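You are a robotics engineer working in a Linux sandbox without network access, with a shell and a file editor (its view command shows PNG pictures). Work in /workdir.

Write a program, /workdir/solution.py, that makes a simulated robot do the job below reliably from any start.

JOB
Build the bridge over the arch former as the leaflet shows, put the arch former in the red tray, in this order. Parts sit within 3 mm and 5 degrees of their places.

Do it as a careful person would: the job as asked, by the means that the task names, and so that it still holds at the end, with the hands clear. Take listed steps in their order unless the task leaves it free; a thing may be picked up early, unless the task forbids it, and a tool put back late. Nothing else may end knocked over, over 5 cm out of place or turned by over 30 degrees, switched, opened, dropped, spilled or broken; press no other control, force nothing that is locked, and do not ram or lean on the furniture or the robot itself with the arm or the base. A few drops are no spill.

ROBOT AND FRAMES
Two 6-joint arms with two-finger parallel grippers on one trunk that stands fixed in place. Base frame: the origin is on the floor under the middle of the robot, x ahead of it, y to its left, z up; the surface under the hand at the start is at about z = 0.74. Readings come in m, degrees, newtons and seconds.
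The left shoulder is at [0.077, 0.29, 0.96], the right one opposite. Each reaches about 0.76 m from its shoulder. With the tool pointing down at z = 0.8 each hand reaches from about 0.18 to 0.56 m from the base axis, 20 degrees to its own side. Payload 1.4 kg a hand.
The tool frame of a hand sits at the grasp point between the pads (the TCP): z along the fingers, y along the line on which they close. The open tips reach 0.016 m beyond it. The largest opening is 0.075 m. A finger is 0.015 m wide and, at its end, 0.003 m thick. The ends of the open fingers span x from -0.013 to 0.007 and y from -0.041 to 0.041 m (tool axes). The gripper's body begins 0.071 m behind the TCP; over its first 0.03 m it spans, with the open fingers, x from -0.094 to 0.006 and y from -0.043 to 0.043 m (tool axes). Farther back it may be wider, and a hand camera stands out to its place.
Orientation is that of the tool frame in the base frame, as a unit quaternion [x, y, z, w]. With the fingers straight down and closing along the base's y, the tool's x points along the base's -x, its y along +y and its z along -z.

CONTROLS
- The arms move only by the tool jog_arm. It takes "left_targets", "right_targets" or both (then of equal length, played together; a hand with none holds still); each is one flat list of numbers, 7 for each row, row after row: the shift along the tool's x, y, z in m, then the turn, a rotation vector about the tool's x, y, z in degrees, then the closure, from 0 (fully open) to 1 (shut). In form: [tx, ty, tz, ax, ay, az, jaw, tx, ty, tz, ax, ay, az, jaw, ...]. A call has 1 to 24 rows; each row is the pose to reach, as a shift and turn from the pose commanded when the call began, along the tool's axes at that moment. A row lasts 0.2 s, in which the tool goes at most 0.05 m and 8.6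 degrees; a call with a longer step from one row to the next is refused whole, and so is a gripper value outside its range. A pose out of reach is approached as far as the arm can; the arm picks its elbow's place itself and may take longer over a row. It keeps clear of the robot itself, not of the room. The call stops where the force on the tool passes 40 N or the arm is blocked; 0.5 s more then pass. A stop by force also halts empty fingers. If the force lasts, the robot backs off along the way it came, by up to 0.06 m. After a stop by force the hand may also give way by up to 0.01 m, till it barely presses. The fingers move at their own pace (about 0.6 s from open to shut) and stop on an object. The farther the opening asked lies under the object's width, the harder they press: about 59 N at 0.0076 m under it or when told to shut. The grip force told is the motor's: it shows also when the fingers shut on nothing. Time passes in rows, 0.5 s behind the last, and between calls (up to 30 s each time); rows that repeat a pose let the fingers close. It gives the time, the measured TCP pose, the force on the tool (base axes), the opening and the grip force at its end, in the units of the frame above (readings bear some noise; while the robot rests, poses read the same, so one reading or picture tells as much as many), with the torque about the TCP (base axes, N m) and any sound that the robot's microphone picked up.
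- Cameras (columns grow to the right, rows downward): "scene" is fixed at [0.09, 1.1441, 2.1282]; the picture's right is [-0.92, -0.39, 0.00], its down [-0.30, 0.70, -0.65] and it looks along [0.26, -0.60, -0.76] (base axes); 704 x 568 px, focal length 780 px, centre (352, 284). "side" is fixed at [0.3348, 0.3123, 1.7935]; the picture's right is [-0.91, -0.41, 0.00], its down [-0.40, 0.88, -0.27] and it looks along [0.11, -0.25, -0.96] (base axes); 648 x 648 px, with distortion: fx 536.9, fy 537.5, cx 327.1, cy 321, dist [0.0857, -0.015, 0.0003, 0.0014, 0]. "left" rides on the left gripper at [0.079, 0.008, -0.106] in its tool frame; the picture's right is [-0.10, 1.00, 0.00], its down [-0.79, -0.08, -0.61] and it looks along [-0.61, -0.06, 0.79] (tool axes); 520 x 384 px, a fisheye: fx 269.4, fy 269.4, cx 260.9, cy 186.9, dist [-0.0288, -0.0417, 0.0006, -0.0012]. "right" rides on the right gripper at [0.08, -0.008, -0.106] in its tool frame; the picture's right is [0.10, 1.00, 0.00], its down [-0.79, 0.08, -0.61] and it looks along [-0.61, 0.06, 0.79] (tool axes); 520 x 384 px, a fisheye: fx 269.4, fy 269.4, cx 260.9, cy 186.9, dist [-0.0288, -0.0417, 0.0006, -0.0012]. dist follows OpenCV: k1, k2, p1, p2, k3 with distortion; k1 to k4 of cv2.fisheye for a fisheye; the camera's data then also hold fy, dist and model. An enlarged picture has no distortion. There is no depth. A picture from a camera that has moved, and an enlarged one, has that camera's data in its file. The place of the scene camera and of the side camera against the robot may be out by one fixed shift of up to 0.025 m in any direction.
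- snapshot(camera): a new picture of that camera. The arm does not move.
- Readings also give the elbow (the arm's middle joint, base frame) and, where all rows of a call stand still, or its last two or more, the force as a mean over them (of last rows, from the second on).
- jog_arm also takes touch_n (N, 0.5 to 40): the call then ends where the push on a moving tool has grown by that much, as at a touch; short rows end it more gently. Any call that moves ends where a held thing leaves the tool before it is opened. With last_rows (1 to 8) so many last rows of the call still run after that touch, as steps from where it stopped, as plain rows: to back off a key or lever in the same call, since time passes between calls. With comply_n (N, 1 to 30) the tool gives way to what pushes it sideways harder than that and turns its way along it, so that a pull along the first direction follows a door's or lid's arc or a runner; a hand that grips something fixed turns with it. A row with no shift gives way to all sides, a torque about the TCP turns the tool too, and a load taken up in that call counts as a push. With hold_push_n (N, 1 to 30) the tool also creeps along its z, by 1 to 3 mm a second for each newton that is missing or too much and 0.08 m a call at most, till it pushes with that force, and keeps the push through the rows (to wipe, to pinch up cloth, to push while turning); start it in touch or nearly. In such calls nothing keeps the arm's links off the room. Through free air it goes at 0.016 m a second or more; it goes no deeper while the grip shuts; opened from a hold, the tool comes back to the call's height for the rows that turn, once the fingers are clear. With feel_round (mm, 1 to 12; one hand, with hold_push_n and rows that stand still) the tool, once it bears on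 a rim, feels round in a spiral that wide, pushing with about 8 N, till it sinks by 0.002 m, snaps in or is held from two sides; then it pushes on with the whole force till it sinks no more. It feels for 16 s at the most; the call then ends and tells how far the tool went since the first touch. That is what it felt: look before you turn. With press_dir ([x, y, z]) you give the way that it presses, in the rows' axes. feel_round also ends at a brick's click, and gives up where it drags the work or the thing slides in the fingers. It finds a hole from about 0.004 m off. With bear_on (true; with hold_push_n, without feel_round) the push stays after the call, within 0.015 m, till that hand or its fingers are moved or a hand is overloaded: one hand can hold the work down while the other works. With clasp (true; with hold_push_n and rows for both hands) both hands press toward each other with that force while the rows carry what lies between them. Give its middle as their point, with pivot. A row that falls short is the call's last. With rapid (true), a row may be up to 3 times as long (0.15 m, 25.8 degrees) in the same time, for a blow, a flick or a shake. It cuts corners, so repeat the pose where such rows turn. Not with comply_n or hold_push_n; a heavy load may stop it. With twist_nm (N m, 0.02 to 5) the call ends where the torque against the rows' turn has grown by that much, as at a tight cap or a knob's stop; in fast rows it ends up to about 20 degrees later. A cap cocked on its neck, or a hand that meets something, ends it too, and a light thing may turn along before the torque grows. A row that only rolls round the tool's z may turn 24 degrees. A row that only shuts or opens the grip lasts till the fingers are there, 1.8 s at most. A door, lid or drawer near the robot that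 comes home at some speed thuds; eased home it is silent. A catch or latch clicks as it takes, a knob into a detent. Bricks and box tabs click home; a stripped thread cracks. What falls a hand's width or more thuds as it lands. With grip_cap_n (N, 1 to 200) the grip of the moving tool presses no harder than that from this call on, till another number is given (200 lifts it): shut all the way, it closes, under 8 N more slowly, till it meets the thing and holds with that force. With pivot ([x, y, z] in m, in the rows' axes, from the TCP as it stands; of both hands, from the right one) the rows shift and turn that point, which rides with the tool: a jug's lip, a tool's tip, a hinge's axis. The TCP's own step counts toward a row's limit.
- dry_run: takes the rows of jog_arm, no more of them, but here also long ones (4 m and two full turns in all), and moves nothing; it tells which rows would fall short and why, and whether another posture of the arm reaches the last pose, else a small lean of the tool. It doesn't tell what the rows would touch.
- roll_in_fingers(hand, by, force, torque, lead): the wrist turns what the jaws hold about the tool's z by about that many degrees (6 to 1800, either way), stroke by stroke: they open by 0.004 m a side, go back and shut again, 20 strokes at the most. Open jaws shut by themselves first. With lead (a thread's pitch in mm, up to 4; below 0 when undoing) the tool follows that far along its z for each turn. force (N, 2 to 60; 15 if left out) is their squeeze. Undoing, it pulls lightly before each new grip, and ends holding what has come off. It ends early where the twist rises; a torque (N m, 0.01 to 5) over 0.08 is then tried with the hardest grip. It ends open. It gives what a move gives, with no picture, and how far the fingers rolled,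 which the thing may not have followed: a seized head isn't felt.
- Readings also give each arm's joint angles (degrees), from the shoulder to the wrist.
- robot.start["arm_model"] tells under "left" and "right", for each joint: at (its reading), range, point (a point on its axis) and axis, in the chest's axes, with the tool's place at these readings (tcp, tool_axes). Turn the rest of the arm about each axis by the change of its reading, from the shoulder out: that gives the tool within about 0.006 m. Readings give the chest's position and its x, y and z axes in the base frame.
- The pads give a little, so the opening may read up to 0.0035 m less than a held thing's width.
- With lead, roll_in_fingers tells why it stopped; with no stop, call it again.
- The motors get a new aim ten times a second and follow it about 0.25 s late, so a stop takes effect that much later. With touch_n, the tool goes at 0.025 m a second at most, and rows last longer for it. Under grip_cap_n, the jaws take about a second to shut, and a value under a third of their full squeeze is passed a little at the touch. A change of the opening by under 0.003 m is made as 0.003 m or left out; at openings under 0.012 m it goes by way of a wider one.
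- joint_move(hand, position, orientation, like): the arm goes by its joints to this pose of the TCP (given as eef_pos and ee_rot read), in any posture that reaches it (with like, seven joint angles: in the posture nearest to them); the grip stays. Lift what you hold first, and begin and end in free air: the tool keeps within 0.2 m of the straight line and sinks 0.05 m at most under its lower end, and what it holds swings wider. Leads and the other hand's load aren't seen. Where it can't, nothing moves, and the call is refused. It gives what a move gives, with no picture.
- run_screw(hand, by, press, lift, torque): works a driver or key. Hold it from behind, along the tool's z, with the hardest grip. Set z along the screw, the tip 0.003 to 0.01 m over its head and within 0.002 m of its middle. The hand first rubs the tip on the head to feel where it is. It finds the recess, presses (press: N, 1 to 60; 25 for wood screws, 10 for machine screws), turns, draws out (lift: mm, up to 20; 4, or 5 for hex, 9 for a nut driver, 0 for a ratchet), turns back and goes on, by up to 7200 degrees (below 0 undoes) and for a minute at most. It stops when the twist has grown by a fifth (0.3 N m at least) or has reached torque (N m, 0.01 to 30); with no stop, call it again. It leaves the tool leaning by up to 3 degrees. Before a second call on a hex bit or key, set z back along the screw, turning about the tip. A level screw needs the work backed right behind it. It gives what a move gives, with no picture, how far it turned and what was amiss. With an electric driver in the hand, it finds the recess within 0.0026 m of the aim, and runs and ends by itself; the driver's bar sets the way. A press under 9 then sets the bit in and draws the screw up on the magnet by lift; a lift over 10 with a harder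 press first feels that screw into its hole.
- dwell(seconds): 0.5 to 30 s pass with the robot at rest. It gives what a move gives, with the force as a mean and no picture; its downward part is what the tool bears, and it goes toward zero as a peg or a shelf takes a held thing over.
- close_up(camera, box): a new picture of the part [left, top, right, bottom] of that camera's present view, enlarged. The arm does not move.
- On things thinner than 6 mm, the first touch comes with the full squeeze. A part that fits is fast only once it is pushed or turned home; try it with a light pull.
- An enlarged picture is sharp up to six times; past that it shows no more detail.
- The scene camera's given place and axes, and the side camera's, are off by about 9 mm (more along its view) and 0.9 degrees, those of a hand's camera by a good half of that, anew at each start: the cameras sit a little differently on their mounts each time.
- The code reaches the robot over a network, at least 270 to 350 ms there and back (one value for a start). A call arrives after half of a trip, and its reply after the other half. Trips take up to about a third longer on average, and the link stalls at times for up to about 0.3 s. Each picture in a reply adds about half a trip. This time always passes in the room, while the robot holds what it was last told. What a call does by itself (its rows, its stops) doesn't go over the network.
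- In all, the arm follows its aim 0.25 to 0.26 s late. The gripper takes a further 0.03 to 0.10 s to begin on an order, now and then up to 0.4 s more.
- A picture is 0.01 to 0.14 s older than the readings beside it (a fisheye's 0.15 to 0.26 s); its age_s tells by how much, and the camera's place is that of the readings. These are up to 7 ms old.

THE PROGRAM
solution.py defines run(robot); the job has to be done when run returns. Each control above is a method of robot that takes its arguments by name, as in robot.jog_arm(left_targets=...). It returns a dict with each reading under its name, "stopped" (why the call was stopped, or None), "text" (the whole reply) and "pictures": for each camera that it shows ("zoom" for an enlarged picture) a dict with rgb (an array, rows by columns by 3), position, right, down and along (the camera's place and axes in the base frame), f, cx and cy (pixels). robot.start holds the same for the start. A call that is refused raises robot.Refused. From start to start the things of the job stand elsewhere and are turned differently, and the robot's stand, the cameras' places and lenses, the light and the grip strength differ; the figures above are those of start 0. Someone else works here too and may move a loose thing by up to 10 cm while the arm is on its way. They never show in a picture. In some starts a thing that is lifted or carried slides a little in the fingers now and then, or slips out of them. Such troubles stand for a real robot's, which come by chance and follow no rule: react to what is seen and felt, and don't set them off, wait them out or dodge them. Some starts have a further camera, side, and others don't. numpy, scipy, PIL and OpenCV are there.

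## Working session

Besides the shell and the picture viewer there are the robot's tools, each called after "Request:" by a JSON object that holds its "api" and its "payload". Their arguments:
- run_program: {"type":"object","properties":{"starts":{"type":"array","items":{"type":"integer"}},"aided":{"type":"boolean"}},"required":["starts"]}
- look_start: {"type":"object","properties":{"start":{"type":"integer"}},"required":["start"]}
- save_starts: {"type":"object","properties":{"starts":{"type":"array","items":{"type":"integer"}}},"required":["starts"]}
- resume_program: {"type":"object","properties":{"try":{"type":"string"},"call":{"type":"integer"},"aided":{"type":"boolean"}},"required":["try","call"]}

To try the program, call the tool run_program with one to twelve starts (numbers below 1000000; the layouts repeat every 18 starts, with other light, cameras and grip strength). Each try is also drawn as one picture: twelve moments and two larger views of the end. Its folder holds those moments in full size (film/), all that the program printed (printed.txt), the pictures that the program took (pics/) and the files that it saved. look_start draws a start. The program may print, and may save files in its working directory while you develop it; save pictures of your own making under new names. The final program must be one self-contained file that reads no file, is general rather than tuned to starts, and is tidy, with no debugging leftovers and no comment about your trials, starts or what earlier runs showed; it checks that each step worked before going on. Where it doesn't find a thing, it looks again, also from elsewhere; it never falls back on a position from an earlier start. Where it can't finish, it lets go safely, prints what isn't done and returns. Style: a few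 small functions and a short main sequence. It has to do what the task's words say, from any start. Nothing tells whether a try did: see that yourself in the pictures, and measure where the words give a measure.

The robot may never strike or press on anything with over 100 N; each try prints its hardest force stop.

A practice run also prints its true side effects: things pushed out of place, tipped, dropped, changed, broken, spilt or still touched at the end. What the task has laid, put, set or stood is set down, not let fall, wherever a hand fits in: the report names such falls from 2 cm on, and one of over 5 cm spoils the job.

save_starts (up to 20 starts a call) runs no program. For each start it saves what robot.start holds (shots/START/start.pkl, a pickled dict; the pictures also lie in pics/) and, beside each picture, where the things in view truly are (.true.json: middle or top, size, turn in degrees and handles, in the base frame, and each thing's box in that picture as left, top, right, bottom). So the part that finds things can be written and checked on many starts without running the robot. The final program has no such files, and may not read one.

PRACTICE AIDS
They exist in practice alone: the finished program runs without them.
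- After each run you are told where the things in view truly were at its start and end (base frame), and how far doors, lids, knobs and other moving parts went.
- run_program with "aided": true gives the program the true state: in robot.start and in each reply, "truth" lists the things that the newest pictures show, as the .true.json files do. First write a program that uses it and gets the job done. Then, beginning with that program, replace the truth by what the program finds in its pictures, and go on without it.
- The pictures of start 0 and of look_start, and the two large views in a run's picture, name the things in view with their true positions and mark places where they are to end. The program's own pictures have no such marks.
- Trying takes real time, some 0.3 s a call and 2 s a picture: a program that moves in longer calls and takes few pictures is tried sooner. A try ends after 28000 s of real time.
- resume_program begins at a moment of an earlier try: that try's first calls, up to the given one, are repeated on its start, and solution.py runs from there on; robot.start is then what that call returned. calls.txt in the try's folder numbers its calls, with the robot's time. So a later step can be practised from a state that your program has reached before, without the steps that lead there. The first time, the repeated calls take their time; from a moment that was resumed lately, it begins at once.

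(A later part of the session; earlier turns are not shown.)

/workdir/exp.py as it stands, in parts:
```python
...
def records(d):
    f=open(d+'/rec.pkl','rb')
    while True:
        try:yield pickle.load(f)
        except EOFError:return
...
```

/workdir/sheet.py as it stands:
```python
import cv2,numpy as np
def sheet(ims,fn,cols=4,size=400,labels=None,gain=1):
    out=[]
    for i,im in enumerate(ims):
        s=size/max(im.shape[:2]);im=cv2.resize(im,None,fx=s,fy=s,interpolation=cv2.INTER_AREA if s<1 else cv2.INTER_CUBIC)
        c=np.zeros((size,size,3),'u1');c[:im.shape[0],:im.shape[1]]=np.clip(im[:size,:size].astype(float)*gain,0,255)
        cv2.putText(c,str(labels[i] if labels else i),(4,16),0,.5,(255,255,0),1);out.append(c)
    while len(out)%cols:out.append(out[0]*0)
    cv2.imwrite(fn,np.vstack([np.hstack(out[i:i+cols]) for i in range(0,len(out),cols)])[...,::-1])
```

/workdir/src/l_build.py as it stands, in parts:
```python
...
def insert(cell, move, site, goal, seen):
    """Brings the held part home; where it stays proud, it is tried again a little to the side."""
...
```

Request:
{"api": "run_program", "payload": {"starts": [204,221,222,223,224,225], "aided": true}}

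```text
start 204: the program ran to its end; ended at 1625 s after 704 calls; force stops 0; side effects: none; picture: runs/035_start204/film.png
truly, at the start (base frame, m): abutment block middle [0.37, -0.19, 0.764], turned 85.0 degrees; abutment block middle [0.471, -0.2, 0.764], turned 140.0 degrees; arch stone middle [0.421, 0.291, 0.753], turned 106.0 degrees; arch stone middle [0.521, 0.45, 0.753], turned 93.0 degrees; arch stone middle [0.39, 0.219, 0.753], turned -32.0 degrees; arch stone middle [0.445, 0.526, 0.753], turned 87.0 degrees; arch stone middle [0.446, 0.382, 0.753], turned 6.0 degrees; arch stone middle [0.641, 0.311, 0.753], turned -11.0 degrees; keystone middle [0.572, 0.279, 0.753], turned -105.0 degrees; bridge pier middle [0.485, -0.097, 0.772], turned 22.0 degrees; bridge pier middle [0.699, -0.036, 0.772], turned 95.0 degrees; road deck middle [0.472, 0.09, 0.749], turned -85.0 degrees; model lamp post middle [0.43, -0.345, 0.77], turned 14.0 degrees; arch former middle [0.616, 0.145, 0.786], turned -13.0 degrees; red tray top [0.64, -0.285, 0.744], turned -90.0 degrees; red tray middle [0.64, -0.285, 0.752], turned -90.0 degrees
truly, at the end (base frame, m): abutment block middle [0.63, -0.05, 0.774], turned -90.0 degrees; abutment block middle [0.63, 0.15, 0.774], turned 90.0 degrees; arch stone middle [0.63, 0.12, 0.795], turned -90.0 degrees; arch stone middle [0.629, -0.021, 0.795], turned -90.0 degrees; arch stone middle [0.63, 0.101, 0.813], turned 90.0 degrees; arch stone middle [0.632, 0.023, 0.825], turned -89.0 degrees; arch stone middle [0.63, -0.001, 0.813], turned -89.0 degrees; arch stone middle [0.63, 0.077, 0.825], turned -90.0 degrees; keystone middle [0.631, 0.05, 0.83], turned 90.0 degrees; bridge pier middle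 [0.63, 0.167, 0.822], turned 90.0 degrees; bridge pier middle [0.63, -0.068, 0.822], turned 90.0 degrees; road deck middle [0.63, 0.049, 0.854], turned -90.0 degrees; model lamp post middle [0.63, 0.049, 0.884], turned -5.0 degrees; arch former middle [0.627, -0.294, 0.774], turned -60.0 degrees; red tray top [0.64, -0.285, 0.744], turned -90.0 degrees
The bridge stands and the former lies in the tray.

start 221: the program ran to its end; ended at 1604 s after 730 calls; force stops 0; side effects: none; picture: runs/035_start221/film.png
truly, at the start (base frame, m): abutment block middle [0.422, -0.468, 0.764], turned 63.0 degrees; abutment block middle [0.471, -0.243, 0.764], turned 75.0 degrees; arch stone middle [0.533, 0.367, 0.753], turned -164.0 degrees; arch stone middle [0.4, 0.419, 0.753], turned -8.0 degrees; arch stone middle [0.616, 0.326, 0.753], turned 81.0 degrees; arch stone middle [0.472, 0.179, 0.753], turned 16.0 degrees; arch stone middle [0.462, 0.016, 0.753], turned -3.0 degrees; arch stone middle [0.492, 0.253, 0.753], turned -128.0 degrees; keystone middle [0.632, 0.261, 0.753], turned 64.0 degrees; bridge pier middle [0.494, -0.165, 0.772], turned -155.0 degrees; bridge pier middle [0.452, -0.382, 0.772], turned -173.0 degrees; road deck middle [0.394, -0.009, 0.749], turned -86.0 degrees; model lamp post middle [0.456, -0.089, 0.77], turned 35.0 degrees; arch former middle [0.675, -0.164, 0.784], turned -168.0 degrees; red tray top [0.64, -0.335, 0.744], turned -90.0 degrees; red tray middle [0.64, -0.335, 0.752], turned -90.0 degrees
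truly, at the end (base frame, m): abutment block middle [0.63, 0.1, 0.774], turned 90.0 degrees; abutment block middle [0.63, -0.1, 0.774], turned -90.0 degrees; arch stone middle [0.628, -0.027, 0.825], turned 90.0 degrees; arch stone middle [0.63, 0.071, 0.795], turned 90.0 degrees; arch stone middle [0.63, 0.027, 0.825], turned 90.0 degrees; arch stone middle [0.628, 0.051, 0.814], turned -90.0 degrees; arch stone middle [0.63, -0.071, 0.795], turned -90.0 degrees; arch stone middle [0.627, -0.051, 0.813], turned -90.0 degrees; keystone middle [0.629, 0.0, 0.83], turned 90.0 degrees; bridge pier middle [0.63, 0.117, 0.822], turned -90.0 degrees; bridge pier middle [0.629, -0.117, 0.822], turned -90.0 degrees; road deck middle [0.63, 0.0, 0.854], turned -90.0 degrees; model lamp post middle [0.63, -0.001, 0.884], turned 12.0 degrees; arch former middle [0.627, -0.325, 0.774], turned -120.0 degrees; red tray top [0.64, -0.335, 0.744], turned -90.0 degrees
The bridge stands and the former lies in the tray.

start 222: the program ran to its end; ended at 2202 s after 935 calls; force stops 0; side effects: none; picture: runs/035_start222/film.png
truly, at the start (base frame, m): abutment block middle [0.37, -0.19, 0.764], turned 85.0 degrees; abutment block middle [0.471, -0.2, 0.764], turned 140.0 degrees; arch stone middle [0.421, 0.291, 0.753], turned 106.0 degrees; arch stone middle [0.521, 0.45, 0.753], turned 93.0 degrees; arch stone middle [0.39, 0.219, 0.753], turned -32.0 degrees; arch stone middle [0.445, 0.526, 0.753], turned 87.0 degrees; arch stone middle [0.446, 0.382, 0.753], turned 6.0 degrees; arch stone middle [0.641, 0.311, 0.753], turned -11.0 degrees; keystone middle [0.572, 0.279, 0.753], turned -105.0 degrees; bridge pier middle [0.485, -0.097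, 0.772], turned 22.0 degrees; bridge pier middle [0.699, -0.036, 0.772], turned 95.0 degrees; road deck middle [0.472, 0.09, 0.749], turned -85.0 degrees; model lamp post middle [0.43, -0.345, 0.77], turned 14.0 degrees; arch former middle [0.616, 0.145, 0.786], turned -13.0 degrees; red tray top [0.64, -0.285, 0.744], turned -90.0 degrees; red tray middle [0.64, -0.285, 0.752], turned -90.0 degrees
truly, at the end (base frame, m): abutment block middle [0.63, 0.15, 0.774], turned 90.0 degrees; abutment block middle [0.63, -0.05, 0.774], turned -90.0 degrees; arch stone middle [0.63, 0.12, 0.794], turned -90.0 degrees; arch stone middle [0.632, -0.022, 0.795], turned -90.0 degrees; arch stone middle [0.631, -0.002, 0.814], turned -89.0 degrees; arch stone middle [0.629, 0.023, 0.826], turned -90.0 degrees; arch stone middle [0.629, 0.1, 0.813], turned 90.0 degrees; arch stone middle [0.631, 0.076, 0.825], turned -90.0 degrees; keystone middle [0.632, 0.049, 0.83], turned 90.0 degrees; bridge pier middle [0.63, 0.167, 0.822], turned 91.0 degrees; bridge pier middle [0.52, -0.117, 0.761], turned -151.0 degrees; road deck middle [0.472, 0.09, 0.749], turned -86.0 degrees; model lamp post middle [0.43, -0.345, 0.77], turned 14.0 degrees; arch former middle [0.597, 0.049, 0.786], turned -90.0 degrees; red tray top [0.64, -0.285, 0.744], turned -90.0 degrees
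Not done: setting piers, deck and lamp, drawing the former out, checking the bridge, putting the former in the tray. The trouble: the pier is not where it was seen.

start 223: the program ran to its end; ended at 1787 s after 794 calls; force stops 0; side effects: none; picture: runs/035_start223/film.png
truly, at the start (base frame, m): abutment block middle [0.419, -0.24, 0.764], turned -28.0 degrees; abutment block middle [0.442, -0.428, 0.764], turned -101.0 degrees; arch stone middle [0.472, 0.078, 0.753], turned -134.0 degrees; arch stone middle [0.56, 0.332, 0.753], turned 8.0 degrees; arch stone middle [0.476, 0.281, 0.753], turned -178.0 degrees; arch stone middle [0.398, 0.254, 0.753], turned -20.0 degrees; arch stone middle [0.395, 0.506, 0.753], turned 45.0 degrees; arch stone middle [0.501, 0.5, 0.753], turned -61.0 degrees; keystone middle [0.486, 0.354, 0.753], turned 121.0 degrees; bridge pier middle [0.476, -0.057, 0.772], turned 58.0 degrees; bridge pier middle [0.366, -0.32, 0.772], turned -164.0 degrees; road deck middle [0.396, 0.059, 0.749], turned -88.0 degrees; model lamp post middle [0.357, -0.132, 0.77], turned 30.0 degrees; arch former middle [0.689, -0.116, 0.784], turned 88.0 degrees; red tray top [0.599, -0.341, 0.744], turned 10.0 degrees; red tray middle [0.599, -0.341, 0.752], turned 10.0 degrees
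truly, at the end (base frame, m): abutment block middle [0.63, 0.15, 0.774], turned 90.0 degrees; abutment block middle [0.63, -0.05, 0.774], turned -90.0 degrees; arch stone middle [0.629, -0.022, 0.795], turned 90.0 degrees; arch stone middle [0.629, 0.121, 0.795], turned 90.0 degrees; arch stone middle [0.63, 0.101, 0.813], turned -89.0 degrees; arch stone middle [0.629, 0.077, 0.825], turned -90.0 degrees; arch stone middle [0.629, -0.001, 0.813], turned 90.0 degrees; arch stone middle [0.63, 0.023, 0.825], turned -91.0 degrees; keystone middle [0.632, 0.05, 0.829], turned 90.0 degrees; bridge pier middle [0.63, 0.167, 0.822], turned 89.0 degrees; bridge pier middle [0.63, -0.067, 0.822], turned -90.0 degrees; road deck middle [0.63, 0.05, 0.854], turned -90.0 degrees; model lamp post middle [0.631, 0.05, 0.884], turned 67.0 degrees; arch former middle [0.585, -0.346, 0.774], turned -80.0 degrees; red tray top [0.599, -0.341, 0.744], turned 10.0 degrees; red tray middle [0.599, -0.341, 0.752], turned 10.0 degrees
The bridge stands and the former lies in the tray.

start 224: the program ran to its end; ended at 1999 s after 905 calls; force stops 0; side effects: none; picture: runs/035_start224/film.png
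truly, at the start (base frame, m): abutment block middle [0.444, -0.207, 0.764], turned 97.0 degrees; abutment block middle [0.366, -0.333, 0.764], turned 21.0 degrees; arch stone middle [0.478, 0.22, 0.753], turned -176.0 degrees; arch stone middle [0.419, 0.465, 0.753], turned 176.0 degrees; arch stone middle [0.366, 0.269, 0.753], turned -92.0 degrees; arch stone middle [0.543, 0.372, 0.753], turned -40.0 degrees; arch stone middle [0.364, 0.195, 0.753], turned 178.0 degrees; arch stone middle [0.578, 0.18, 0.753], turned 129.0 degrees; keystone middle [0.675, 0.043, 0.753], turned 36.0 degrees; bridge pier middle [0.45, -0.389, 0.772], turned -79.0 degrees; bridge pier middle [0.364, -0.466, 0.772], turned -116.0 degrees; road deck middle [0.375, -0.059, 0.749], turned -89.0 degrees; model lamp post middle [0.364, -0.231, 0.77], turned -93.0 degrees; arch former middle [0.564, -0.153, 0.786], turned -152.0 degrees; red tray top [0.59, -0.385, 0.744], turned -90.0 degrees; red tray middle [0.59, -0.385, 0.752], turned -90.0 degrees
truly, at the end (base frame, m): abutment block middle [0.58, -0.15, 0.774], turned -90.0 degrees; abutment block middle [0.58, 0.05, 0.774], turned 90.0 degrees; arch stone middle [0.578, -0.1, 0.813], turned 90.0 degrees; arch stone middle [0.58, -0.076, 0.825], turned 90.0 degrees; arch stone middle [0.58, -0.119, 0.794], turned 90.0 degrees; arch stone middle [0.579, 0.002, 0.814], turned -91.0 degrees; arch stone middle [0.58, 0.022, 0.795], turned -90.0 degrees; arch stone middle [0.58, -0.022, 0.825], turned 89.0 degrees; keystone middle [0.58, -0.049, 0.83], turned 90.0 degrees; bridge pier middle [0.579, -0.167, 0.822], turned -89.0 degrees; bridge pier middle [0.58, 0.068, 0.822], turned -90.0 degrees; road deck middle [0.579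, -0.049, 0.854], turned -91.0 degrees; model lamp post middle [0.579, -0.049, 0.884], turned 14.0 degrees; arch former middle [0.578, -0.379, 0.774], turned -120.0 degrees; red tray top [0.59, -0.385, 0.744], turned -90.0 degrees; red tray middle [0.59, -0.385, 0.752], turned -90.0 degrees
The bridge stands and the former lies in the tray.

start 225: the program ran to its end; ended at 1518 s after 676 calls; force stops 0; side effects: none; picture: runs/035_start225/film.png
truly, at the start (base frame, m): abutment block middle [0.303, -0.242, 0.764], turned -97.0 degrees; abutment block middle [0.233, -0.34, 0.764], turned 91.0 degrees; arch stone middle [0.336, 0.262, 0.753], turned 43.0 degrees; arch stone middle [0.242, 0.194, 0.753], turned 124.0 degrees; arch stone middle [0.367, 0.349, 0.753], turned -161.0 degrees; arch stone middle [0.309, 0.143, 0.753], turned -103.0 degrees; arch stone middle [0.533, 0.435, 0.753], turned -112.0 degrees; arch stone middle [0.434, 0.467, 0.753], turned 76.0 degrees; keystone middle [0.525, 0.272, 0.753], turned 0.0 degrees; bridge pier middle [0.32, -0.446, 0.772], turned 53.0 degrees; bridge pier middle [0.364, -0.321, 0.772], turned -45.0 degrees; road deck middle [0.291, -0.043, 0.749], turned -66.0 degrees; model lamp post middle [0.331, -0.375, 0.77], turned -164.0 degrees; arch former middle [0.53, 0.099, 0.786], turned 41.0 degrees; red tray top [0.49, -0.335, 0.744], turned -90.0 degrees; red tray middle [0.49, -0.335, 0.752], turned -90.0 degrees
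truly, at the end (base frame, m): abutment block middle [0.48, -0.1, 0.774], turned -90.0 degrees; abutment block middle [0.48, 0.1, 0.774], turned 90.0 degrees; arch stone middle [0.481, 0.051, 0.814], turned -90.0 degrees; arch stone middle [0.479, 0.027, 0.825], turned 90.0 degrees; arch stone middle [0.48, 0.071, 0.795], turned -90.0 degrees; arch stone middle [0.481, -0.07, 0.795], turned 90.0 degrees; arch stone middle [0.479, -0.026, 0.825], turned 90.0 degrees; arch stone middle [0.48, -0.051, 0.813], turned -90.0 degrees; keystone middle [0.479, 0.0, 0.829], turned -90.0 degrees; bridge pier middle [0.48, 0.117, 0.822], turned 90.0 degrees; bridge pier middle [0.479, -0.117, 0.822], turned -90.0 degrees; road deck middle [0.48, 0.0, 0.854], turned -90.0 degrees; model lamp post middle [0.48, -0.001, 0.884], turned -96.0 degrees; arch former middle [0.477, -0.33, 0.774], turned -120.0 degrees; red tray top [0.49, -0.335, 0.744], turned -90.0 degrees; red tray middle [0.49, -0.335, 0.752], turned -90.0 degrees
The bridge stands and the former lies in the tray.
```

```bash
cd /workdir; cat lg.sh f.sh; for s in 204 221 222 223 224 225; do echo "== $s"; grep -h "PUSH\|TROUBLE\|REPICK\|LOST\|INJECT\|MISSING\|FUSED\|END\|STEP" runs/035_start$s/log.txt | cut -c1-140; done
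```

```text
#!/bin/bash
# lg.sh RUN [pattern]: log without chatter
awk '/MOVE/{p=1} p' /workdir/runs/$1*/log.txt | grep -v -e restless -e '\^\^' -e '~~' | grep -E "${2:-.}" | sed -E 's/ +/ /g'
#!/bin/bash
# f.sh RUN from to [regex]
cd /workdir; ./lg.sh $1 | awk -v a=$2 -v b=$3 '{n=substr($1,2,length($1)-2)+0} n>=a&&n<=b' | grep -v -e LAG -e found -e runner -e settle | sed -E 's/ y-?9[01] t[0-9]+\)/)/g; s/ real .*//' | grep -E "${4:-.}" | cut -c1-${W:-135}
== 204
[63] STEP 1
[145] TROUBLE the abutment is not where it was seen
[324] FUSED ston3 [-1.37  0.27  0.22  0.08  0.07  0.31] 3
[433] FUSED keys9 [ 1.8  -0.07  1.2   0.04 -3.28 -0.05] 3
[441] FUSED keys9 [ 1.4   0.24  1.56 -0.09 -3.19  0.16] 3
[447] FUSED ston8 [ 0.11  0.31 -0.45  0.07  0.09 -0.05] 3
[458] FUSED keys9 [ 1.47  0.1   1.33 -0.17 -3.25 -0.11] 3
[458] STEP 2
[569] FUSED ston8 [-0.19  0.24 -0.26  0.13  0.67  0.02] 3
[587] FUSED keys9 [ 0.65  0.29 -0.63 -0.09  1.45 -0.03] 3
[594] FUSED ston7 [ 0.91  0.4   2.02  0.16 -3.61  0.2 ] 3
[598] STEP 3
[638] STEP 4
[652] FUSED keys9 [ 0.23  0.36  0.89 -0.15 -1.44  0.06] 3
[659] FUSED ston8 [ 0.49  0.05 -0.2  -0.01 -0.03  0.13] 3
[678] FUSED keys9 [ 0.94  0.16  1.35 -0.46 -2.68 -0.1 ] 3
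[682] STEP 5
[703] END [] real 2569 cpu 191
== 221
[64] STEP 1
[242] TROUBLE the stone is not where it was seen
[332] FUSED ston6 [ 4.55 -0.45  0.23 -0.07 -0.04  0.12] 3
[332] PUSH ston6 [4.55 0.   0.   0.   0.   0.  ] [-1. -0. -0.] left 10 -45 90 2.75
[396] FUSED ston8 [ 2.2  -0.7   0.25  0.11 -0.02  0.2 ] 3
[429] FUSED keys9 [ 5.52 -0.02  2.48 -0.06 -0.68 -0.06] 3
[437] FUSED ston8 [ 2.42 -0.36 -0.04 -0.15  0.07  0.24] 3
[437] PUSH keys9 [ 5.52 -0.02  2.48 -0.06 -0.68 -0.06] [-0. -0. -1.] left 40 0 30 4.5
[454] FUSED keys9 [ 5.36  0.07  0.44  0.2  -0.29  0.05] 3
[454] PUSH keys9 [5.36 0.   0.   0.   0.   0.  ] [-1. -0. -0.] right 30 60 90 5.25
[474] FUSED keys9 [ 0.08  0.07  0.07  0.22 -0.73 -0.27] 3
[489] FUSED ston7 [-0.6   0.25 -0.38  0.19 -0.03 -0.1 ] 3
[489] STEP 2
[595] FUSED keys9 [-0.39 -0.24  1.71  0.02 -2.6  -0.17] 3
[612] FUSED ston7 [-0.8   0.36 -0.07  0.01 -0.09  0.04] 3
[614] STEP 3
[659] STEP 4
[675] FUSED keys9 [-0.6   0.02  0.87 -0.32 -0.08 -0.36] 3
[682] FUSED ston6 [-0.37  0.23 -0.08 -0.06  0.19  0.03] 3
[698] FUSED ston3 [ 0.93 -0.82  0.14  0.2  -0.02  0.49] 3
[706] FUSED keys9 [-0.45 -0.19  1.33 -0.14 -2.25 -0.35] 3
[708] STEP 5
[729] END [] real 2544 cpu 193
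== 222
[66] STEP 1
[76] TROUBLE the right arm did not get there: stopped in row 10 (right hand): the held thing left the tool; the commanded pose is now the me
[99] MISSING ['pier']
[305] FUSED ston4 [-2.15 -0.1   0.4  -0.02  0.08  0.55] 3
[305] PUSH ston4 [-2.15  0.    0.    0.    0.    0.  ] [1. 0. 0.] left 20 0 -90 3.0
[408] FUSED ston7 [ 6.82  1.27  0.47  0.17 -0.33  0.01] 3
[408] PUSH ston7 [6.82 0.   0.   0.   0.   0.  ] [-1. -0. -0.] left 20 -30 90 4.0
[478] FUSED keys9 [ 2.53 -0.01  1.23 -0.09 -3.93  0.06] 3
[478] PUSH keys9 [ 2.53 -0.01  1.23 -0.09 -3.93  0.06] [-0. -0. -1.] left 40 0 0 4.0
[495] FUSED ston8 [ 2.65 -0.18 -0.63 -0.09 -0.34  0.08] 3
[495] PUSH ston8 [2.65 0.   0.   0.   0.   0.  ] [-1. -0. -0.] left 15 -15 90 3.25
[519] FUSED ston8 [ 1.82 -0.21 -0.48 -0.26 -0.53  0.15] 3
[526] FUSED ston4 [ 0.48 -0.33 -0.1   0.05 -0.01 -0.11] 3
[536] FUSED ston3 [ 2.1  -1.6   0.94  0.12  0.95  1.06] 3
[536] STEP 2
[560] TROUBLE the pier is not where it was seen
[574] FUSED abut1 [ 0.18 -0.73 -0.43 -0.25  1.09 -0.07] 3
[586] FUSED ston3 [ 2.14 -1.52  0.97 -0.18  0.86  1.15] 3
[607] TROUBLE the pier is not where it was seen
[624] FUSED abut1 [ 0.08 -0.68 -0.37 -0.18  1.11 -0.01] 3
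[636] FUSED ston3 [ 2.16 -1.49  0.95 -0.16  0.91  1.18] 3
[643] FUSED ston5 [ 0.26 -0.51  0.9  -0.16  0.17 -0.02] 3
[664] TROUBLE the pier is not where it was seen
[678] FUSED abut1 [ 0.07 -0.7  -0.37 -0.14  1.11 -0.03] 3
[692] FUSED ston3 [ 2.07 -1.58  0.94 -0.04  0.96  1.12] 3
[715] TROUBLE the pier is not where it was seen
[732] FUSED abut1 [ 0.12 -0.69 -0.4  -0.12  1.08 -0.02] 3
[744] FUSED ston3 [ 2.22 -1.46  0.9  -0.23  0.81  1.22] 3
[766] TROUBLE the pier is not where it was seen
[782] FUSED abut1 [ 0.12 -0.73 -0.35 -0.1   1.07 -0.02] 3
[794] FUSED ston3 [ 2.11 -1.54  0.97 -0.04  0.76  1.25] 3
[816] TROUBLE the pier is not where it was seen
[830] FUSED abut1 [ 0.02 -0.71 -0.27 -0.07  1.1   0.01] 3
[837] FUSED ston8 [ 1.6  -0.25 -0.34 -0.2  -0.33  0.18] 3
[848] FUSED ston3 [ 2.15 -1.52  0.96 -0.09  0.91  1.22] 3
[872] TROUBLE the pier is not where it was seen
[887] FUSED abut1 [ 0.17 -0.78 -0.3  -0.    1.02 -0.05] 3
[900] FUSED ston3 [ 2.17 -1.45  0.95 -0.41  0.86  1.2 ] 3
[909] FUSED ston5 [ 2.03 -0.39  0.23 -0.21 -0.05  0.12] 3
[929] TROUBLE the pier is not where it was seen
[934] END [] real 3514 cpu 506
== 223
[64] STEP 1
[247] FUSED ston5 [ 4.95  0.63  0.45  0.62 -0.24 -0.73] 3
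[247] PUSH ston5 [4.95 0.   0.   0.   0.   0.  ] [-1. -0. -0.] left 15 -45 -90 3.75
[270] FUSED ston5 [-1.19  0.66  0.45  0.12  0.04 -0.1 ] 3
[326] FUSED ston5 [-2.36  0.35  0.63 -0.08  0.08  0.01] 3
[326] PUSH ston5 [-2.36  0.    0.    0.    0.    0.  ] [1. 0. 0.] left 40 0 -90 2.5
[347] FUSED ston7 [ 1.41  1.07  0.4  -0.04  0.07 -0.32] 3
[376] FUSED ston8 [ 7.28 -0.88 -0.34  0.11  0.06 -0.05] 3
[376] PUSH ston8 [7.28 0.   0.   0.   0.   0.  ] [-1. -0. -0.] left 15 -15 90 3.25
[421] FUSED keys9 [ 4.12 -0.19  0.29 -0.24 -1.66 -0.05] 3
[421] INJECT lost
[439] MISSING ['keystone']
[465] MISSING ['keystone']
[471] FUSED keys9 [ 2.88 -0.29  0.81 -0.09 -1.31 -0.24] 3
[485] FUSED keys9 [ 2.81  0.19  1.41 -0.29 -2.03 -0.34] 3
[485] PUSH keys9 [2.81 0.   0.   0.   0.   0.  ] [-1. -0. -0.] left 15 -15 90 2.25
[498] STEP 2
[567] FUSED ston8 [-0.97  0.2   0.16  0.05  0.09 -0.08] 3
[596] FUSED keys9 [-1.73  0.35  2.03 -0.41 -2.24 -0.29] 3
[609] FUSED ston8 [-1.24  0.18  0.46  0.07  0.13 -0.34] 3
[617] FUSED keys9 [-1.45  0.29  2.05 -0.47 -3.78 -0.33] 3
[637] FUSED keys9 [-1.74  0.19  1.76 -0.43 -1.96 -0.35] 3
[640] STEP 3
[680] STEP 4
[693] FUSED ston8 [-3.5   0.41  0.79 -0.01  0.6   0.05] 3
[699] FUSED ston4 [-0.87  0.77  0.59 -0.17 -0.68  0.4 ] 3
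[706] FUSED keys9 [-4.37  0.52  1.71 -0.37  0.16 -0.09] 3
[725] FUSED keys9 [-4.13  0.32  0.91 -0.26 -0.08 -0.23] 3
[728] PUSH keys9 [-4.13  0.    0.    0.    0.    0.  ] [1. 0. 0.] left 50 0 -90 2.0
[753] FUSED keys9 [ 0.15  0.45  1.21 -0.33 -0.51 -0.19] 3
[759] FUSED ston8 [-1.81 -0.08  0.12  0.11  0.37 -0.06] 3
[759] PUSH ston8 [-1.81  0.    0.    0.    0.    0.  ] [1. 0. 0.] left 50 0 90 2.0
[771] STEP 5
[793] END [] real 2933 cpu 255
== 224
[63] STEP 1
[74] TROUBLE the keystone sits too far askew in the fingers
[129] TROUBLE the abutment is not where it was seen
[276] FUSED ston4 [ 5.64 -0.23  0.34  0.16  0.21  0.33] 3
[276] PUSH ston4 [5.64 0.   0.   0.   0.   0.  ] [-1. -0. -0.] left 0 -45 90 0.25
[355] FUSED ston6 [ 5.46 -0.68  0.32  0.02  0.03  0.2 ] 3
[355] PUSH ston6 [5.46 0.   0.   0.   0.   0.  ] [-1. -0. -0.] left 5 -30 90 1.25
[374] FUSED ston4 [ 0.75 -0.08  0.14 -0.11  0.05  0.2 ] 3
[441] FUSED ston8 [ 2.33 -1.56  0.31  0.15  0.04 -0.  ] 3
[468] FUSED keys9 [ 5.83 -0.14 -0.35  0.09 -1.94 -0.48] 3
[468] PUSH keys9 [5.83 0.   0.   0.   0.   0.  ] [-1. -0. -0.] right 15 15 90 2.25
[487] FUSED ston8 [ 0.93 -0.58  0.03  0.02  0.02 -0.48] 3
[500] FUSED keys9 [ 0.99 -0.15  0.92  0.48 -3.04  0.14] 3
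[503] STEP 2
[574] TROUBLE the lamp does not show in the fingers
[599] FUSED keys9 [ 0.58  0.38 -0.06 -0.03  0.02  0.59] 3
[606] FUSED ston6 [ 0.03  0.6   0.96  0.23  0.93 -1.22] 3
[612] FUSED ston4 [ 1.31  1.14  0.53  0.01  0.54 -0.98] 3
[630] FUSED keys9 [ 0.63  0.13 -0.02  0.04  0.02  0.62] 3
[665] TROUBLE the lamp does not show in the fingers
[689] FUSED keys9 [ 0.74  0.14 -0.22  0.09  0.    0.03] 3
[708] FUSED keys9 [ 1.02 -0.02  0.51 -0.28 -1.5   0.25] 3
[756] FUSED keys9 [ 0.51 -0.12  0.54 -0.24 -1.69 -0.39] 3
[774] FUSED keys9 [ 0.78  0.    0.33 -0.26 -1.61 -0.4 ] 3
[795] FUSED keys9 [ 0.42  0.54 -0.17 -0.02 -0.01  0.53] 3
[799] STEP 3
[843] STEP 4
[860] FUSED keys9 [-0.45 -0.42  1.95  0.05 -1.43 -0.07] 3
[868] FUSED ston4 [ 2.1   0.95  0.51 -0.14 -0.11 -0.09] 3
[883] STEP 5
[904] END [] real 3231 cpu 264
== 225
[65] STEP 1
[186] FUSED ston3 [4.19 0.45 0.26 0.06 0.37 0.25] 3
[186] PUSH ston3 [4.19 0.   0.   0.   0.   0.  ] [-1. -0. -0.] right 0 0 90 0.25
[297] FUSED ston7 [ 5.6   0.91 -0.32 -0.04 -0.25 -0.24] 3
[297] PUSH ston7 [5.6 0.  0.  0.  0.  0. ] [-1. -0. -0.] right 0 15 90 0.25
[362] FUSED keys9 [ 5.09  0.07 -0.11  0.03 -0.02 -0.  ] 3
[362] INJECT lost
[381] MISSING ['keystone']
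[409] MISSING ['keystone']
[416] FUSED keys9 [ 4.9   0.08 -0.18  0.16  0.2  -0.05] 3
[427] FUSED keys9 [ 5.07  0.04 -0.05  0.04 -0.02  0.03] 3
[436] FUSED keys9 [ 5.02  0.09  0.04  0.02 -0.01  0.02] 3
[436] PUSH keys9 [5.02 0.   0.   0.   0.   0.  ] [-1. -0. -0.] left 0 -15 -90 0.25
[448] STEP 2
[518] FUSED deck12 [ 0.85 -0.08 -0.    0.07  0.13 -0.13] 3
[548] FUSED keys9 [ 0.52 -0.01  1.32 -0.17  0.36  0.31] 3
[562] FUSED ston4 [ 0.85  1.03  0.56 -0.09  0.45 -0.51] 3
[583] FUSED keys9 [ 0.34  0.34  1.15  0.18 -0.78  0.79] 3
[586] STEP 3
[630] STEP 4
[654] STEP 5
[675] END [] real 2582 cpu 221
```

```bash
cd /workdir && grep -n "" runs/035_start222/log.txt | sed -n '/STEP 1/,/\[135\]/p' | cut -d: -f2- | grep -v "LAG\|restless\|settle" | cut -c1-150 | head -90; ./f.sh 035_start222 536 608 'MOVE|lying|pier' ; grep pier runs/035_start222/log.txt | grep found | tail -12
```

```text
[66] STEP 1
[66] MOVE right pier w26 twist 0 from [697.5 -24.9] to [396.91 -91.05 740.  ] last=False tilt 0 lean d54 real 214 cpu 28 sim 129
[69]    #30 lying pier 0.78 265 [-0.18 -5.28  0.53 -0.25 -0.26 -1.87]
[72]    #31 lying pier 0.76 236 [ 0.85 -1.25 -0.23 -0.1   0.07 -0.19]
[76] STOP ['time_s: 167.4', "right joints allow a turn about the tool's z of: [110.0, -130.0]", 'stopped in row 10 (right hand): the held thing left t
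[76] TROUBLE the right arm did not get there: stopped in row 10 (right hand): the held thing left the tool; the commanded pose is now the measured one
[99]    #32 found 0.67 tray 0.53 281 [-6.93 -2.6  -0.99 -0.03  0.18  0.89]
[99]    #33 found 0.72 deck 0.63 374 [-3.4  -2.29 -0.62  0.09 -0.    4.63]
[99]    #34 found 0.85 former 0.88 59 [-1.09 -1.44 -0.84  0.18 -0.14 -1.78]
[99]    #35 found 0.72 abutment 0.68 100 [-0.72  0.19 -0.06 -0.   -0.02  3.12]
[99]    #36 found 0.71 abutment 0.62 139 [-1.54  1.55 -0.04 -0.04 -0.02 -4.03]
[99]    #37 found 0.63 pier 0.62 114 [ 1.94 -1.09 -0.27 -0.02 -0.09 -0.22]
[99]    #38 found 0.79 keystone 0.86 36 [ 0.22 -0.59  0.01  0.01  0.    0.59]
[99]    #39 found 0.82 stone 0.83 35 [ 0.13  1.33 -0.04 -0.01  0.01  1.63]
[99]    #40 found 0.82 stone 0.85 33 [ 0.72  0.22  0.09 -0.01  0.02  0.48]
[99]    #41 found 0.80 stone 0.81 32 [ 1.42 -1.2   0.02 -0.    0.01  0.63]
[99]    #42 found 0.80 stone 0.86 36 [0.67 1.02 0.02 0.02 0.01 0.34]
[99]    #43 found 0.78 stone 0.85 20 [-1.28 -0.17 -0.06  0.01 -0.   -1.96]
[99]    #44 found 0.74 stone 0.75 35 [-1.61  1.85 -0.03  0.01 -0.   -0.91]
[99]    #45 found 0.63 lamp 0.68 74 [-1.48  0.9  -0.2   0.01  0.    0.02]
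[99]    #46 found 0.67 tray 0.53 281 [-6.93 -2.6  -0.99 -0.03  0.18  0.89]
[99]    #47 found 0.72 deck 0.63 374 [-3.4  -2.29 -0.62  0.09 -0.    4.63]
[99]    #48 found 0.85 former 0.88 59 [-1.09 -1.44 -0.84  0.18 -0.14 -1.78]
[99]    #49 found 0.72 abutment 0.68 100 [-0.72  0.19 -0.06 -0.   -0.02  3.12]
[99]    #50 found 0.71 abutment 0.62 139 [-1.54  1.55 -0.04 -0.04 -0.02 -4.03]
[99]    #51 found 0.63 pier 0.62 114 [ 1.94 -1.09 -0.27 -0.02 -0.09 -0.22]
[99]    #52 found 0.79 keystone 0.86 36 [ 0.22 -0.59  0.01  0.01  0.    0.59]
[99]    #53 found 0.82 stone 0.83 35 [ 0.13  1.33 -0.04 -0.01  0.01  1.63]
[99]    #54 found 0.82 stone 0.85 33 [ 0.72  0.22  0.09 -0.01  0.02  0.48]
[99]    #55 found 0.80 stone 0.81 32 [ 1.42 -1.2   0.02 -0.    0.01  0.63]
[99]    #56 found 0.80 stone 0.86 36 [0.67 1.02 0.02 0.02 0.01 0.34]
[99]    #57 found 0.78 stone 0.85 20 [-1.28 -0.17 -0.06  0.01 -0.   -1.96]
[99]    #58 found 0.74 stone 0.75 35 [-1.61  1.85 -0.03  0.01 -0.   -0.91]
[99]    #59 found 0.63 lamp 0.68 74 [-1.48  0.9  -0.2   0.01  0.    0.02]
[99] MISSING ['pier']
[130]    #60 found 0.69 tray 0.53 224 [-1.76  6.47 -0.58 -0.05  0.21 -2.38]
[130]    #61 found 0.74 deck 0.70 188 [-1.26  3.22 -0.54 -0.24 -0.08  1.68]
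[130]    #62 found 0.88 former 0.92 116 [-0.89  0.23 -1.02  0.17 -0.42 -1.69]
[130]    #63 found 0.73 abutment 0.65 125 [-0.14  0.34 -0.01  0.   -0.01 -0.69]
[130]    #64 found 0.72 abutment 0.68 100 [-0.72  0.19 -0.06 -0.   -0.02  3.12]
[130]    #65 found 0.67 pier 0.73 85 [-0.66  0.37 -0.04 -0.   -0.02 -0.36]
[130]    #66 found 0.83 keystone 0.93 37 [ 0.41  0.85 -0.1  -0.01 -0.01  0.73]
[130]    #67 found 0.88 stone 0.90 27 [ 0.88  0.93  0.07 -0.01  0.    1.5 ]
[130]    #68 found 0.85 stone 0.86 23 [ 0.06 -0.01  0.01 -0.    0.    0.15]
[130]    #69 found 0.83 stone 0.86 36 [0.67 1.02 0.02 0.02 0.01 0.34]
[130]    #70 found 0.82 stone 0.81 32 [ 1.42 -1.2   0.02 -0.    0.01  0.63]
[130]    #71 found 0.81 stone 0.80 29 [ 1.04  0.79  0.05 -0.    0.02 -1.29]
[130]    #72 found 0.81 stone 0.85 20 [-1.28 -0.17 -0.06  0.01 -0.   -1.96]
[130]    #73 found 0.63 lamp 0.68 74 [-1.48  0.9  -0.2   0.01  0.    0.02]
[130]    #74 found 0.69 tray 0.53 224 [-1.76  6.47 -0.58 -0.05  0.21 -2.38]
[130]    #75 found 0.74 deck 0.70 188 [-1.26  3.22 -0.54 -0.24 -0.08  1.68]
[130]    #76 found 0.88 former 0.92 116 [-0.89  0.23 -1.02  0.17 -0.42 -1.69]
[130]    #77 found 0.73 abutment 0.65 125 [-0.14  0.34 -0.01  0.   -0.01 -0.69]
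[130]    #78 found 0.72 abutment 0.68 100 [-0.72  0.19 -0.06 -0.   -0.02  3.12]
[130]    #79 found 0.67 pier 0.73 85 [-0.66  0.37 -0.04 -0.   -0.02 -0.36]
[130]    #80 found 0.57 pier 0.49 60 [ 0.32  1.08  0.08  0.01  0.01 -0.33]
[130]    #81 found 0.83 keystone 0.93 37 [ 0.41  0.85 -0.1  -0.01 -0.01  0.73]
[130]    #82 found 0.88 stone 0.90 27 [ 0.88  0.93  0.07 -0.01  0.    1.5 ]
[130]    #83 found 0.85 stone 0.86 23 [ 0.06 -0.01  0.01 -0.    0.    0.15]
[130]    #84 found 0.83 stone 0.86 36 [0.67 1.02 0.02 0.02 0.01 0.34]
[130]    #85 found 0.82 stone 0.81 32 [ 1.42 -1.2   0.02 -0.    0.01  0.63]
[130]    #86 found 0.81 stone 0.80 29 [ 1.04  0.79  0.05 -0.    0.02 -1.29]
[130]    #87 found 0.81 stone 0.85 20 [-1.28 -0.17 -0.06  0.01 -0.   -1.96]
[130]    #88 found 0.63 lamp 0.68 74 [-1.48  0.9  -0.2   0.01  0.    0.02]
[130] MOVE left former w40 twist 0 from [624.02 187.18] to [548.91 368.95 740.  ] last=False tilt 0 lean d24 real 625 cpu 213 sim 323
[132]    #89 lying former 0.90 319 [-0.77 -3.03  0.51 -0.13 -0.   -0.28]
[134]    #90 lying former 0.89 311 [-0.58 -0.9   0.46  0.    0.03 -0.14]
[139]    #91 held former 0.86 311 [-0.7   0.73  0.85 -0.22  0.44 -0.29]
[142] MOVE left former w22 twist 0 from [548.91 368.95] to [628.91  56.95 756.  ] last=True tilt 0 lean d30 real 700 cpu 216 sim 383
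[145]    #92 lying former 0.80 337 [ 0.32  2.42 -0.37  0.08 -0.11  0.08]
[147]    #93 lying former 0.71 305 [-0.49  1.47  0.39  0.4  -0.31  0.16]
[152]    #94 bridge plate 0.75 492 [-0.56  0.04  0.47 -0.03 -0.01 -0.05]
[152]    #95 held former 0.75 298 [ 0.42  0.13 -2.06  0.02  3.07 -0.07]
[152]   goal [0. 0. 0. 0. 0. 0.] 34.36462912906883
[154]    #96 bridge plate 0.76 332 [ 1.32  0.48  0.12 -0.08 -0.5  -0.1 ]
[154]    #97 held former 0.69 332 [-0.07 -0.03 -0.17 -0.08  0.47 -0.01]
[154] hover miss [-3.35  0.96 -4.55  0.26  1.43 -0.11]
[157]   lag [-0.11  0.5   0.84  0.13  0.25 -0.08]
[158]    #98 bridge plate 0.79 322 [ 1.14  1.76 -0.72 -0.06 -0.32 -0.03]
[158]    #99 held former 0.70 328 [-0.33  0.03 -0.    0.05 -0.35  0.05]
[158] end miss [-0.52 -0.72  1.09  0.11 -0.12 -0.03] 1.3
[162]    #100 bridge plate 0.77 274 [-0.6  -0.02  0.05 -0.03  0.27  0.06]
[162]    #101 built former 0.76 358 [ 0.42  0.15 -0.06 -0.14 -0.54 -0.08]
[162] SITS form0 [ 0.13  0.23 -0.06 -0.14 -0.54 -0.08] 0.76 358
[162] TRUTH f0(-1,0.0,-0.3 y-90 t0)
[162] MOVE left abutment w44 twist 0 from [ 368.74 -184.84] to [628.64 156.45 753.44] last=True tilt 9 lean d43 real 770 cpu 220 sim 425
[165]    #102 lying abutment 0.69 378 [-3.22 -0.39  1.17 -0.02  0.2  -0.65]
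[168]    #103 lying abutment 0.71 437 [ 1.05  0.84  0.14  0.02  0.04 -0.02]
[174]    #104 bridge plate 0.73 419 [ 0.17 -3.87  0.04 -0.19  0.06 -0.16]
[174]    #105 held abutment 0.67 265 [-0.26 -0.06  0.78  0.27  0.04 -0.29]
[536] MOVE left pier w26 twist 0 from [ 468.21 -103.31] to [628.91 174.35 789.4 ] last=True tilt 0 lean d30
[540] #284 lying pier 0.73 275 [-0.01 4.06 -0.11 -0.41 0.28 -0.16]
[543] #285 lying pier 0.78 311 [ 1.17 1.24 -0.11 0.56 0.18 0.05]
[548] #287 held pier 0.66 197 [-0.08 0.1 -1.08 -0.06 -0.4 -0.31]
[550] #289 held pier 0.66 177 [ 0.26 0.13 -0.69 0.17 0.57 0.17]
[554] #291 held pier 0.70 166 [ 0.11 0.06 -0.29 0.1 0.31 0.15]
[557] #293 built pier 0.74 206 [ 0.05 0.44 -0.37 -0.31 -0.39 0.46]
[557] SITS pier10 [-0.14 0.59 -0.38 -0.31 -0.39 0.47] 0.74 206
[557] MOVE left pier w44 twist 30 from [ 537.69 -136.98] to [380.91 -15.05 740. ] last=False tilt 0 lean u42
[560] #294 lying pier 0.18 377 [-6.33 -3.43 -0.43 0.06 0.15 -1.83]
[560] TROUBLE the pier is not where it was seen
[576] #309 built pier 0.79 223 [ 0.2 0.04 -0.07 -0.06 -0.13 0.32]
[576] SITS pier10 [ 0.14 0.07 -0.07 -0.06 -0.13 0.32] 0.79 223
[605] MOVE right pier w44 twist 30 from [ 542.67 -132.68] to [388.91 -87.05 740. ] last=False tilt 0 lean u48
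[607] #330 lying pier 0.15 336 [ 3.45 2.97 1.65 0.24 -0.07 -6.81]
[607] TROUBLE the pier is not where it was seen
[99]    #37 found 0.63 pier 0.62 114 [ 1.94 -1.09 -0.27 -0.02 -0.09 -0.22]
[99]    #51 found 0.63 pier 0.62 114 [ 1.94 -1.09 -0.27 -0.02 -0.09 -0.22]
[130]    #65 found 0.67 pier 0.73 85 [-0.66  0.37 -0.04 -0.   -0.02 -0.36]
[130]    #79 found 0.67 pier 0.73 85 [-0.66  0.37 -0.04 -0.   -0.02 -0.36]
[130]    #80 found 0.57 pier 0.49 60 [ 0.32  1.08  0.08  0.01  0.01 -0.33]
[605]    #328 found 0.61 pier 0.48 53 [-0.81  0.02 -0.08  0.01  0.01 -0.56]
[662]    #370 found 0.61 pier 0.47 53 [-0.72 -0.3  -0.1   0.    0.01 -0.4 ]
[711]    #406 found 0.63 pier 0.50 69 [ 1.16 -0.32  0.03  0.01  0.01  0.89]
[763]    #442 found 0.61 pier 0.45 69 [ 1.15 -1.28  0.01 -0.   -0.01  1.05]
[813]    #478 found 0.62 pier 0.46 52 [1.12 1.31 0.18 0.03 0.01 0.04]
[867]    #520 found 0.62 pier 0.49 52 [-0.45  0.   -0.05  0.    0.    1.09]
[927]    #563 found 0.59 pier 0.47 53 [-0.38  0.3  -0.05  0.01  0.01 -0.78]
```

View /workdir/runs/035_start222/film.png

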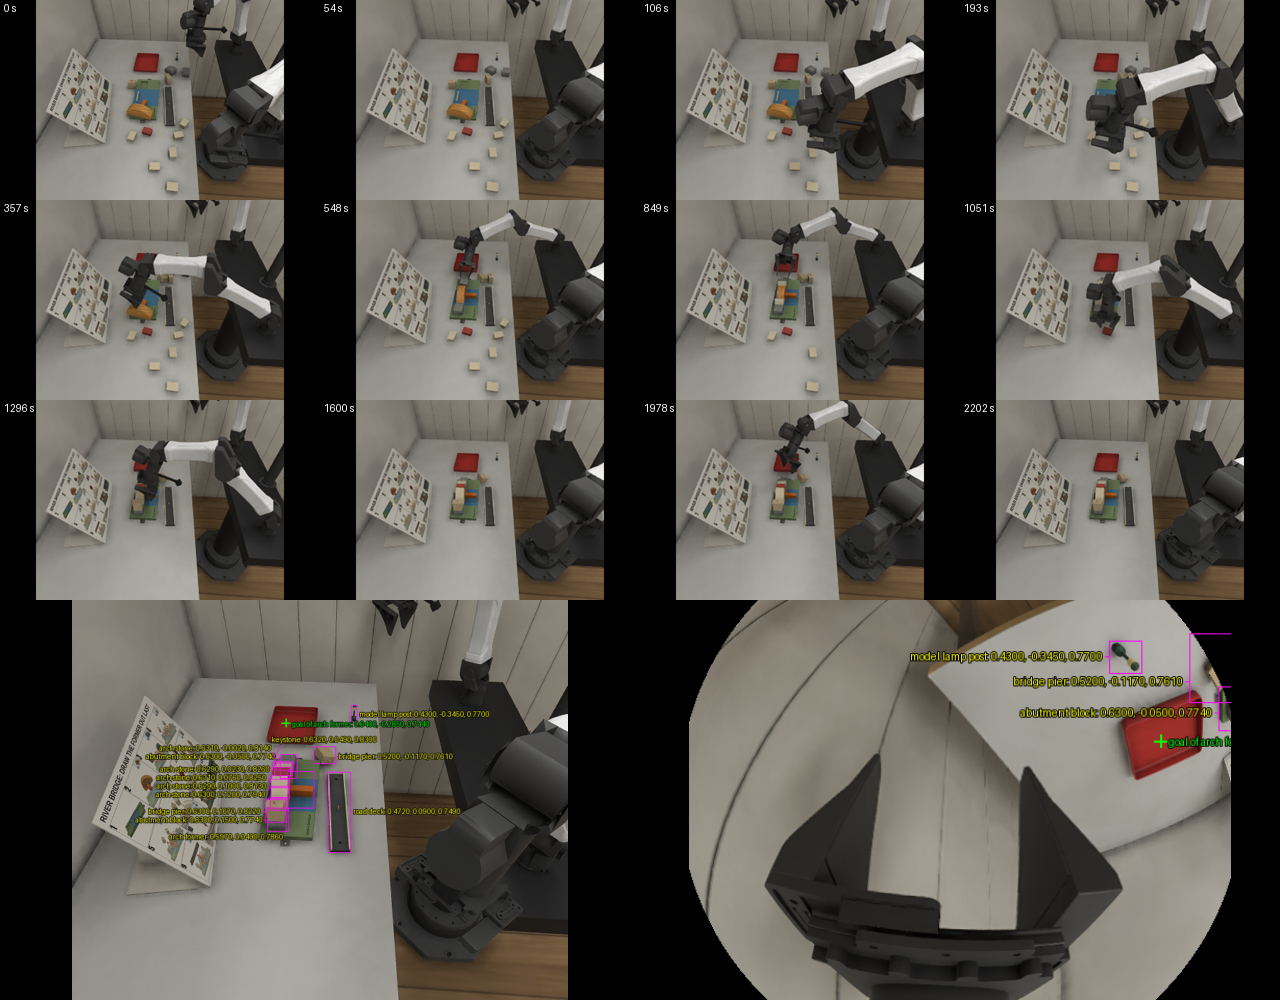

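```bash
cd /workdir && cat fits.py | head -12; python3 fits.py 035_start222 80-80 294-294 328-328 330-330 406-406 408-408 2>&1 | tail -2; python3 - <<'EOF'
import sys;sys.path.insert(0,'/workdir')
from exp import *
R=list(records('/workdir/runs/035_start222'))
for i in(72,73,74,75,76,77):
    n,k,r=R[i];print(i,n,r.get('right_eef_pos'),r.get('right_grip_width'),r['stopped'])
for n,k,r in R[555:565]:
    t=r.get('truth');t=t['things'] if isinstance(t,dict) else t
    for x in t or []:
        if 'pier' in x['name']:print({a:b for a,b in x.items() if a!='box'})
EOF
```

```text
import sys,glob,cv2,numpy as np
from sheet import sheet
d=glob.glob(f'/workdir/runs/{sys.argv[1]}*')[0];ns=[]
for a in sys.argv[2:]:
    ns+=list(range(int(a.split('-')[0]),int(a.split('-')[1])+1)) if '-' in a else [int(a)]
ims=[cv2.imread(f'{d}/fits/{n:03d}.jpg') for n in ns];ims=[i[...,::-1] for i in ims if i is not None]
sheet(ims,'/tmp/s.png',min(len(ims),4 if len(ims)>6 else 3),400 if len(ims)>6 else 520)
72 close_up None None None
73 jog_arm [0.6905, -0.0402, 0.7884] 0.042 None
74 jog_arm [0.6906, -0.04, 0.7887] 0.0251 None
75 jog_arm [0.6895, -0.0402, 0.8151] 0.0251 None
76 jog_arm [0.5333, -0.0462, 0.8873] 0.0 stopped in row 10 (right hand): the held thing left the tool; the commanded pose is now the measured one
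77 jog_arm [0.5332, -0.0462, 0.8873] 0.0 None
{'name': 'bridge pier', 'centre': [0.63, 0.167, 0.822], 'size': [0.026, 0.044, 0.064], 'yaw': 91.0, 'tilt': 0, 'foot_top_z': [0.79, 0.854]}
{'name': 'bridge pier', 'centre': [0.52, -0.117, 0.761], 'size': [0.026, 0.044, 0.064], 'yaw': -151.0, 'tilt': 90, 'foot_top_z': [0.74, 0.781]}
{'name': 'bridge pier', 'centre': [0.63, 0.167, 0.822], 'size': [0.026, 0.044, 0.064], 'yaw': 91.0, 'tilt': 0, 'foot_top_z': [0.79, 0.854]}
{'name': 'bridge pier', 'centre': [0.52, -0.117, 0.761], 'size': [0.026, 0.044, 0.064], 'yaw': -151.0, 'tilt': 90, 'foot_top_z': [0.74, 0.781]}
{'name': 'bridge pier', 'centre': [0.63, 0.167, 0.822], 'size': [0.026, 0.044, 0.064], 'yaw': 91.0, 'tilt': 0, 'foot_top_z': [0.79, 0.854]}
{'name': 'bridge pier', 'centre': [0.52, -0.117, 0.761], 'size': [0.026, 0.044, 0.064], 'yaw': -151.0, 'tilt': 90, 'foot_top_z': [0.74, 0.781]}
{'name': 'bridge pier', 'centre': [0.63, 0.167, 0.822], 'size': [0.026, 0.044, 0.064], 'yaw': 91.0, 'tilt': 0, 'foot_top_z': [0.79, 0.854]}
{'name': 'bridge pier', 'centre': [0.52, -0.117, 0.761], 'size': [0.026, 0.044, 0.064], 'yaw': -151.0, 'tilt': 90, 'foot_top_z': [0.74, 0.781]}
{'name': 'bridge pier', 'centre': [0.63, 0.167, 0.822], 'size': [0.026, 0.044, 0.064], 'yaw': 91.0, 'tilt': 0, 'foot_top_z': [0.79, 0.854]}
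{'name': 'bridge pier', 'centre': [0.52, -0.117, 0.761], 'size': [0.026, 0.044, 0.064], 'yaw': -151.0, 'tilt': 90, 'foot_top_z': [0.74, 0.781]}
{'name': 'bridge pier', 'centre': [0.63, 0.167, 0.822], 'size': [0.026, 0.044, 0.064], 'yaw': 91.0, 'tilt': 0, 'foot_top_z': [0.79, 0.854]}
{'name': 'bridge pier', 'centre': [0.52, -0.117, 0.761], 'size': [0.026, 0.044, 0.064], 'yaw': -151.0, 'tilt': 90, 'foot_top_z': [0.74, 0.781]}
{'name': 'bridge pier', 'centre': [0.63, 0.167, 0.822], 'size': [0.026, 0.044, 0.064], 'yaw': 91.0, 'tilt': 0, 'foot_top_z': [0.79, 0.854]}
{'name': 'bridge pier', 'centre': [0.52, -0.117, 0.761], 'size': [0.026, 0.044, 0.064], 'yaw': -151.0, 'tilt': 90, 'foot_top_z': [0.74, 0.781]}
{'name': 'bridge pier', 'centre': [0.63, 0.167, 0.822], 'size': [0.026, 0.044, 0.064], 'yaw': 91.0, 'tilt': 0, 'foot_top_z': [0.79, 0.854]}
{'name': 'bridge pier', 'centre': [0.52, -0.117, 0.761], 'size': [0.026, 0.044, 0.064], 'yaw': -151.0, 'tilt': 90, 'foot_top_z': [0.74, 0.781]}
{'name': 'bridge pier', 'centre': [0.63, 0.167, 0.822], 'size': [0.026, 0.044, 0.064], 'yaw': 91.0, 'tilt': 0, 'foot_top_z': [0.79, 0.854]}
{'name': 'bridge pier', 'centre': [0.52, -0.117, 0.761], 'size': [0.026, 0.044, 0.064], 'yaw': -151.0, 'tilt': 90, 'foot_top_z': [0.74, 0.781]}
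{'name': 'bridge pier', 'centre': [0.63, 0.167, 0.822], 'size': [0.026, 0.044, 0.064], 'yaw': 91.0, 'tilt': 0, 'foot_top_z': [0.79, 0.854]}
{'name': 'bridge pier', 'centre': [0.52, -0.117, 0.761], 'size': [0.026, 0.044, 0.064], 'yaw': -151.0, 'tilt': 90, 'foot_top_z': [0.74, 0.781]}
```

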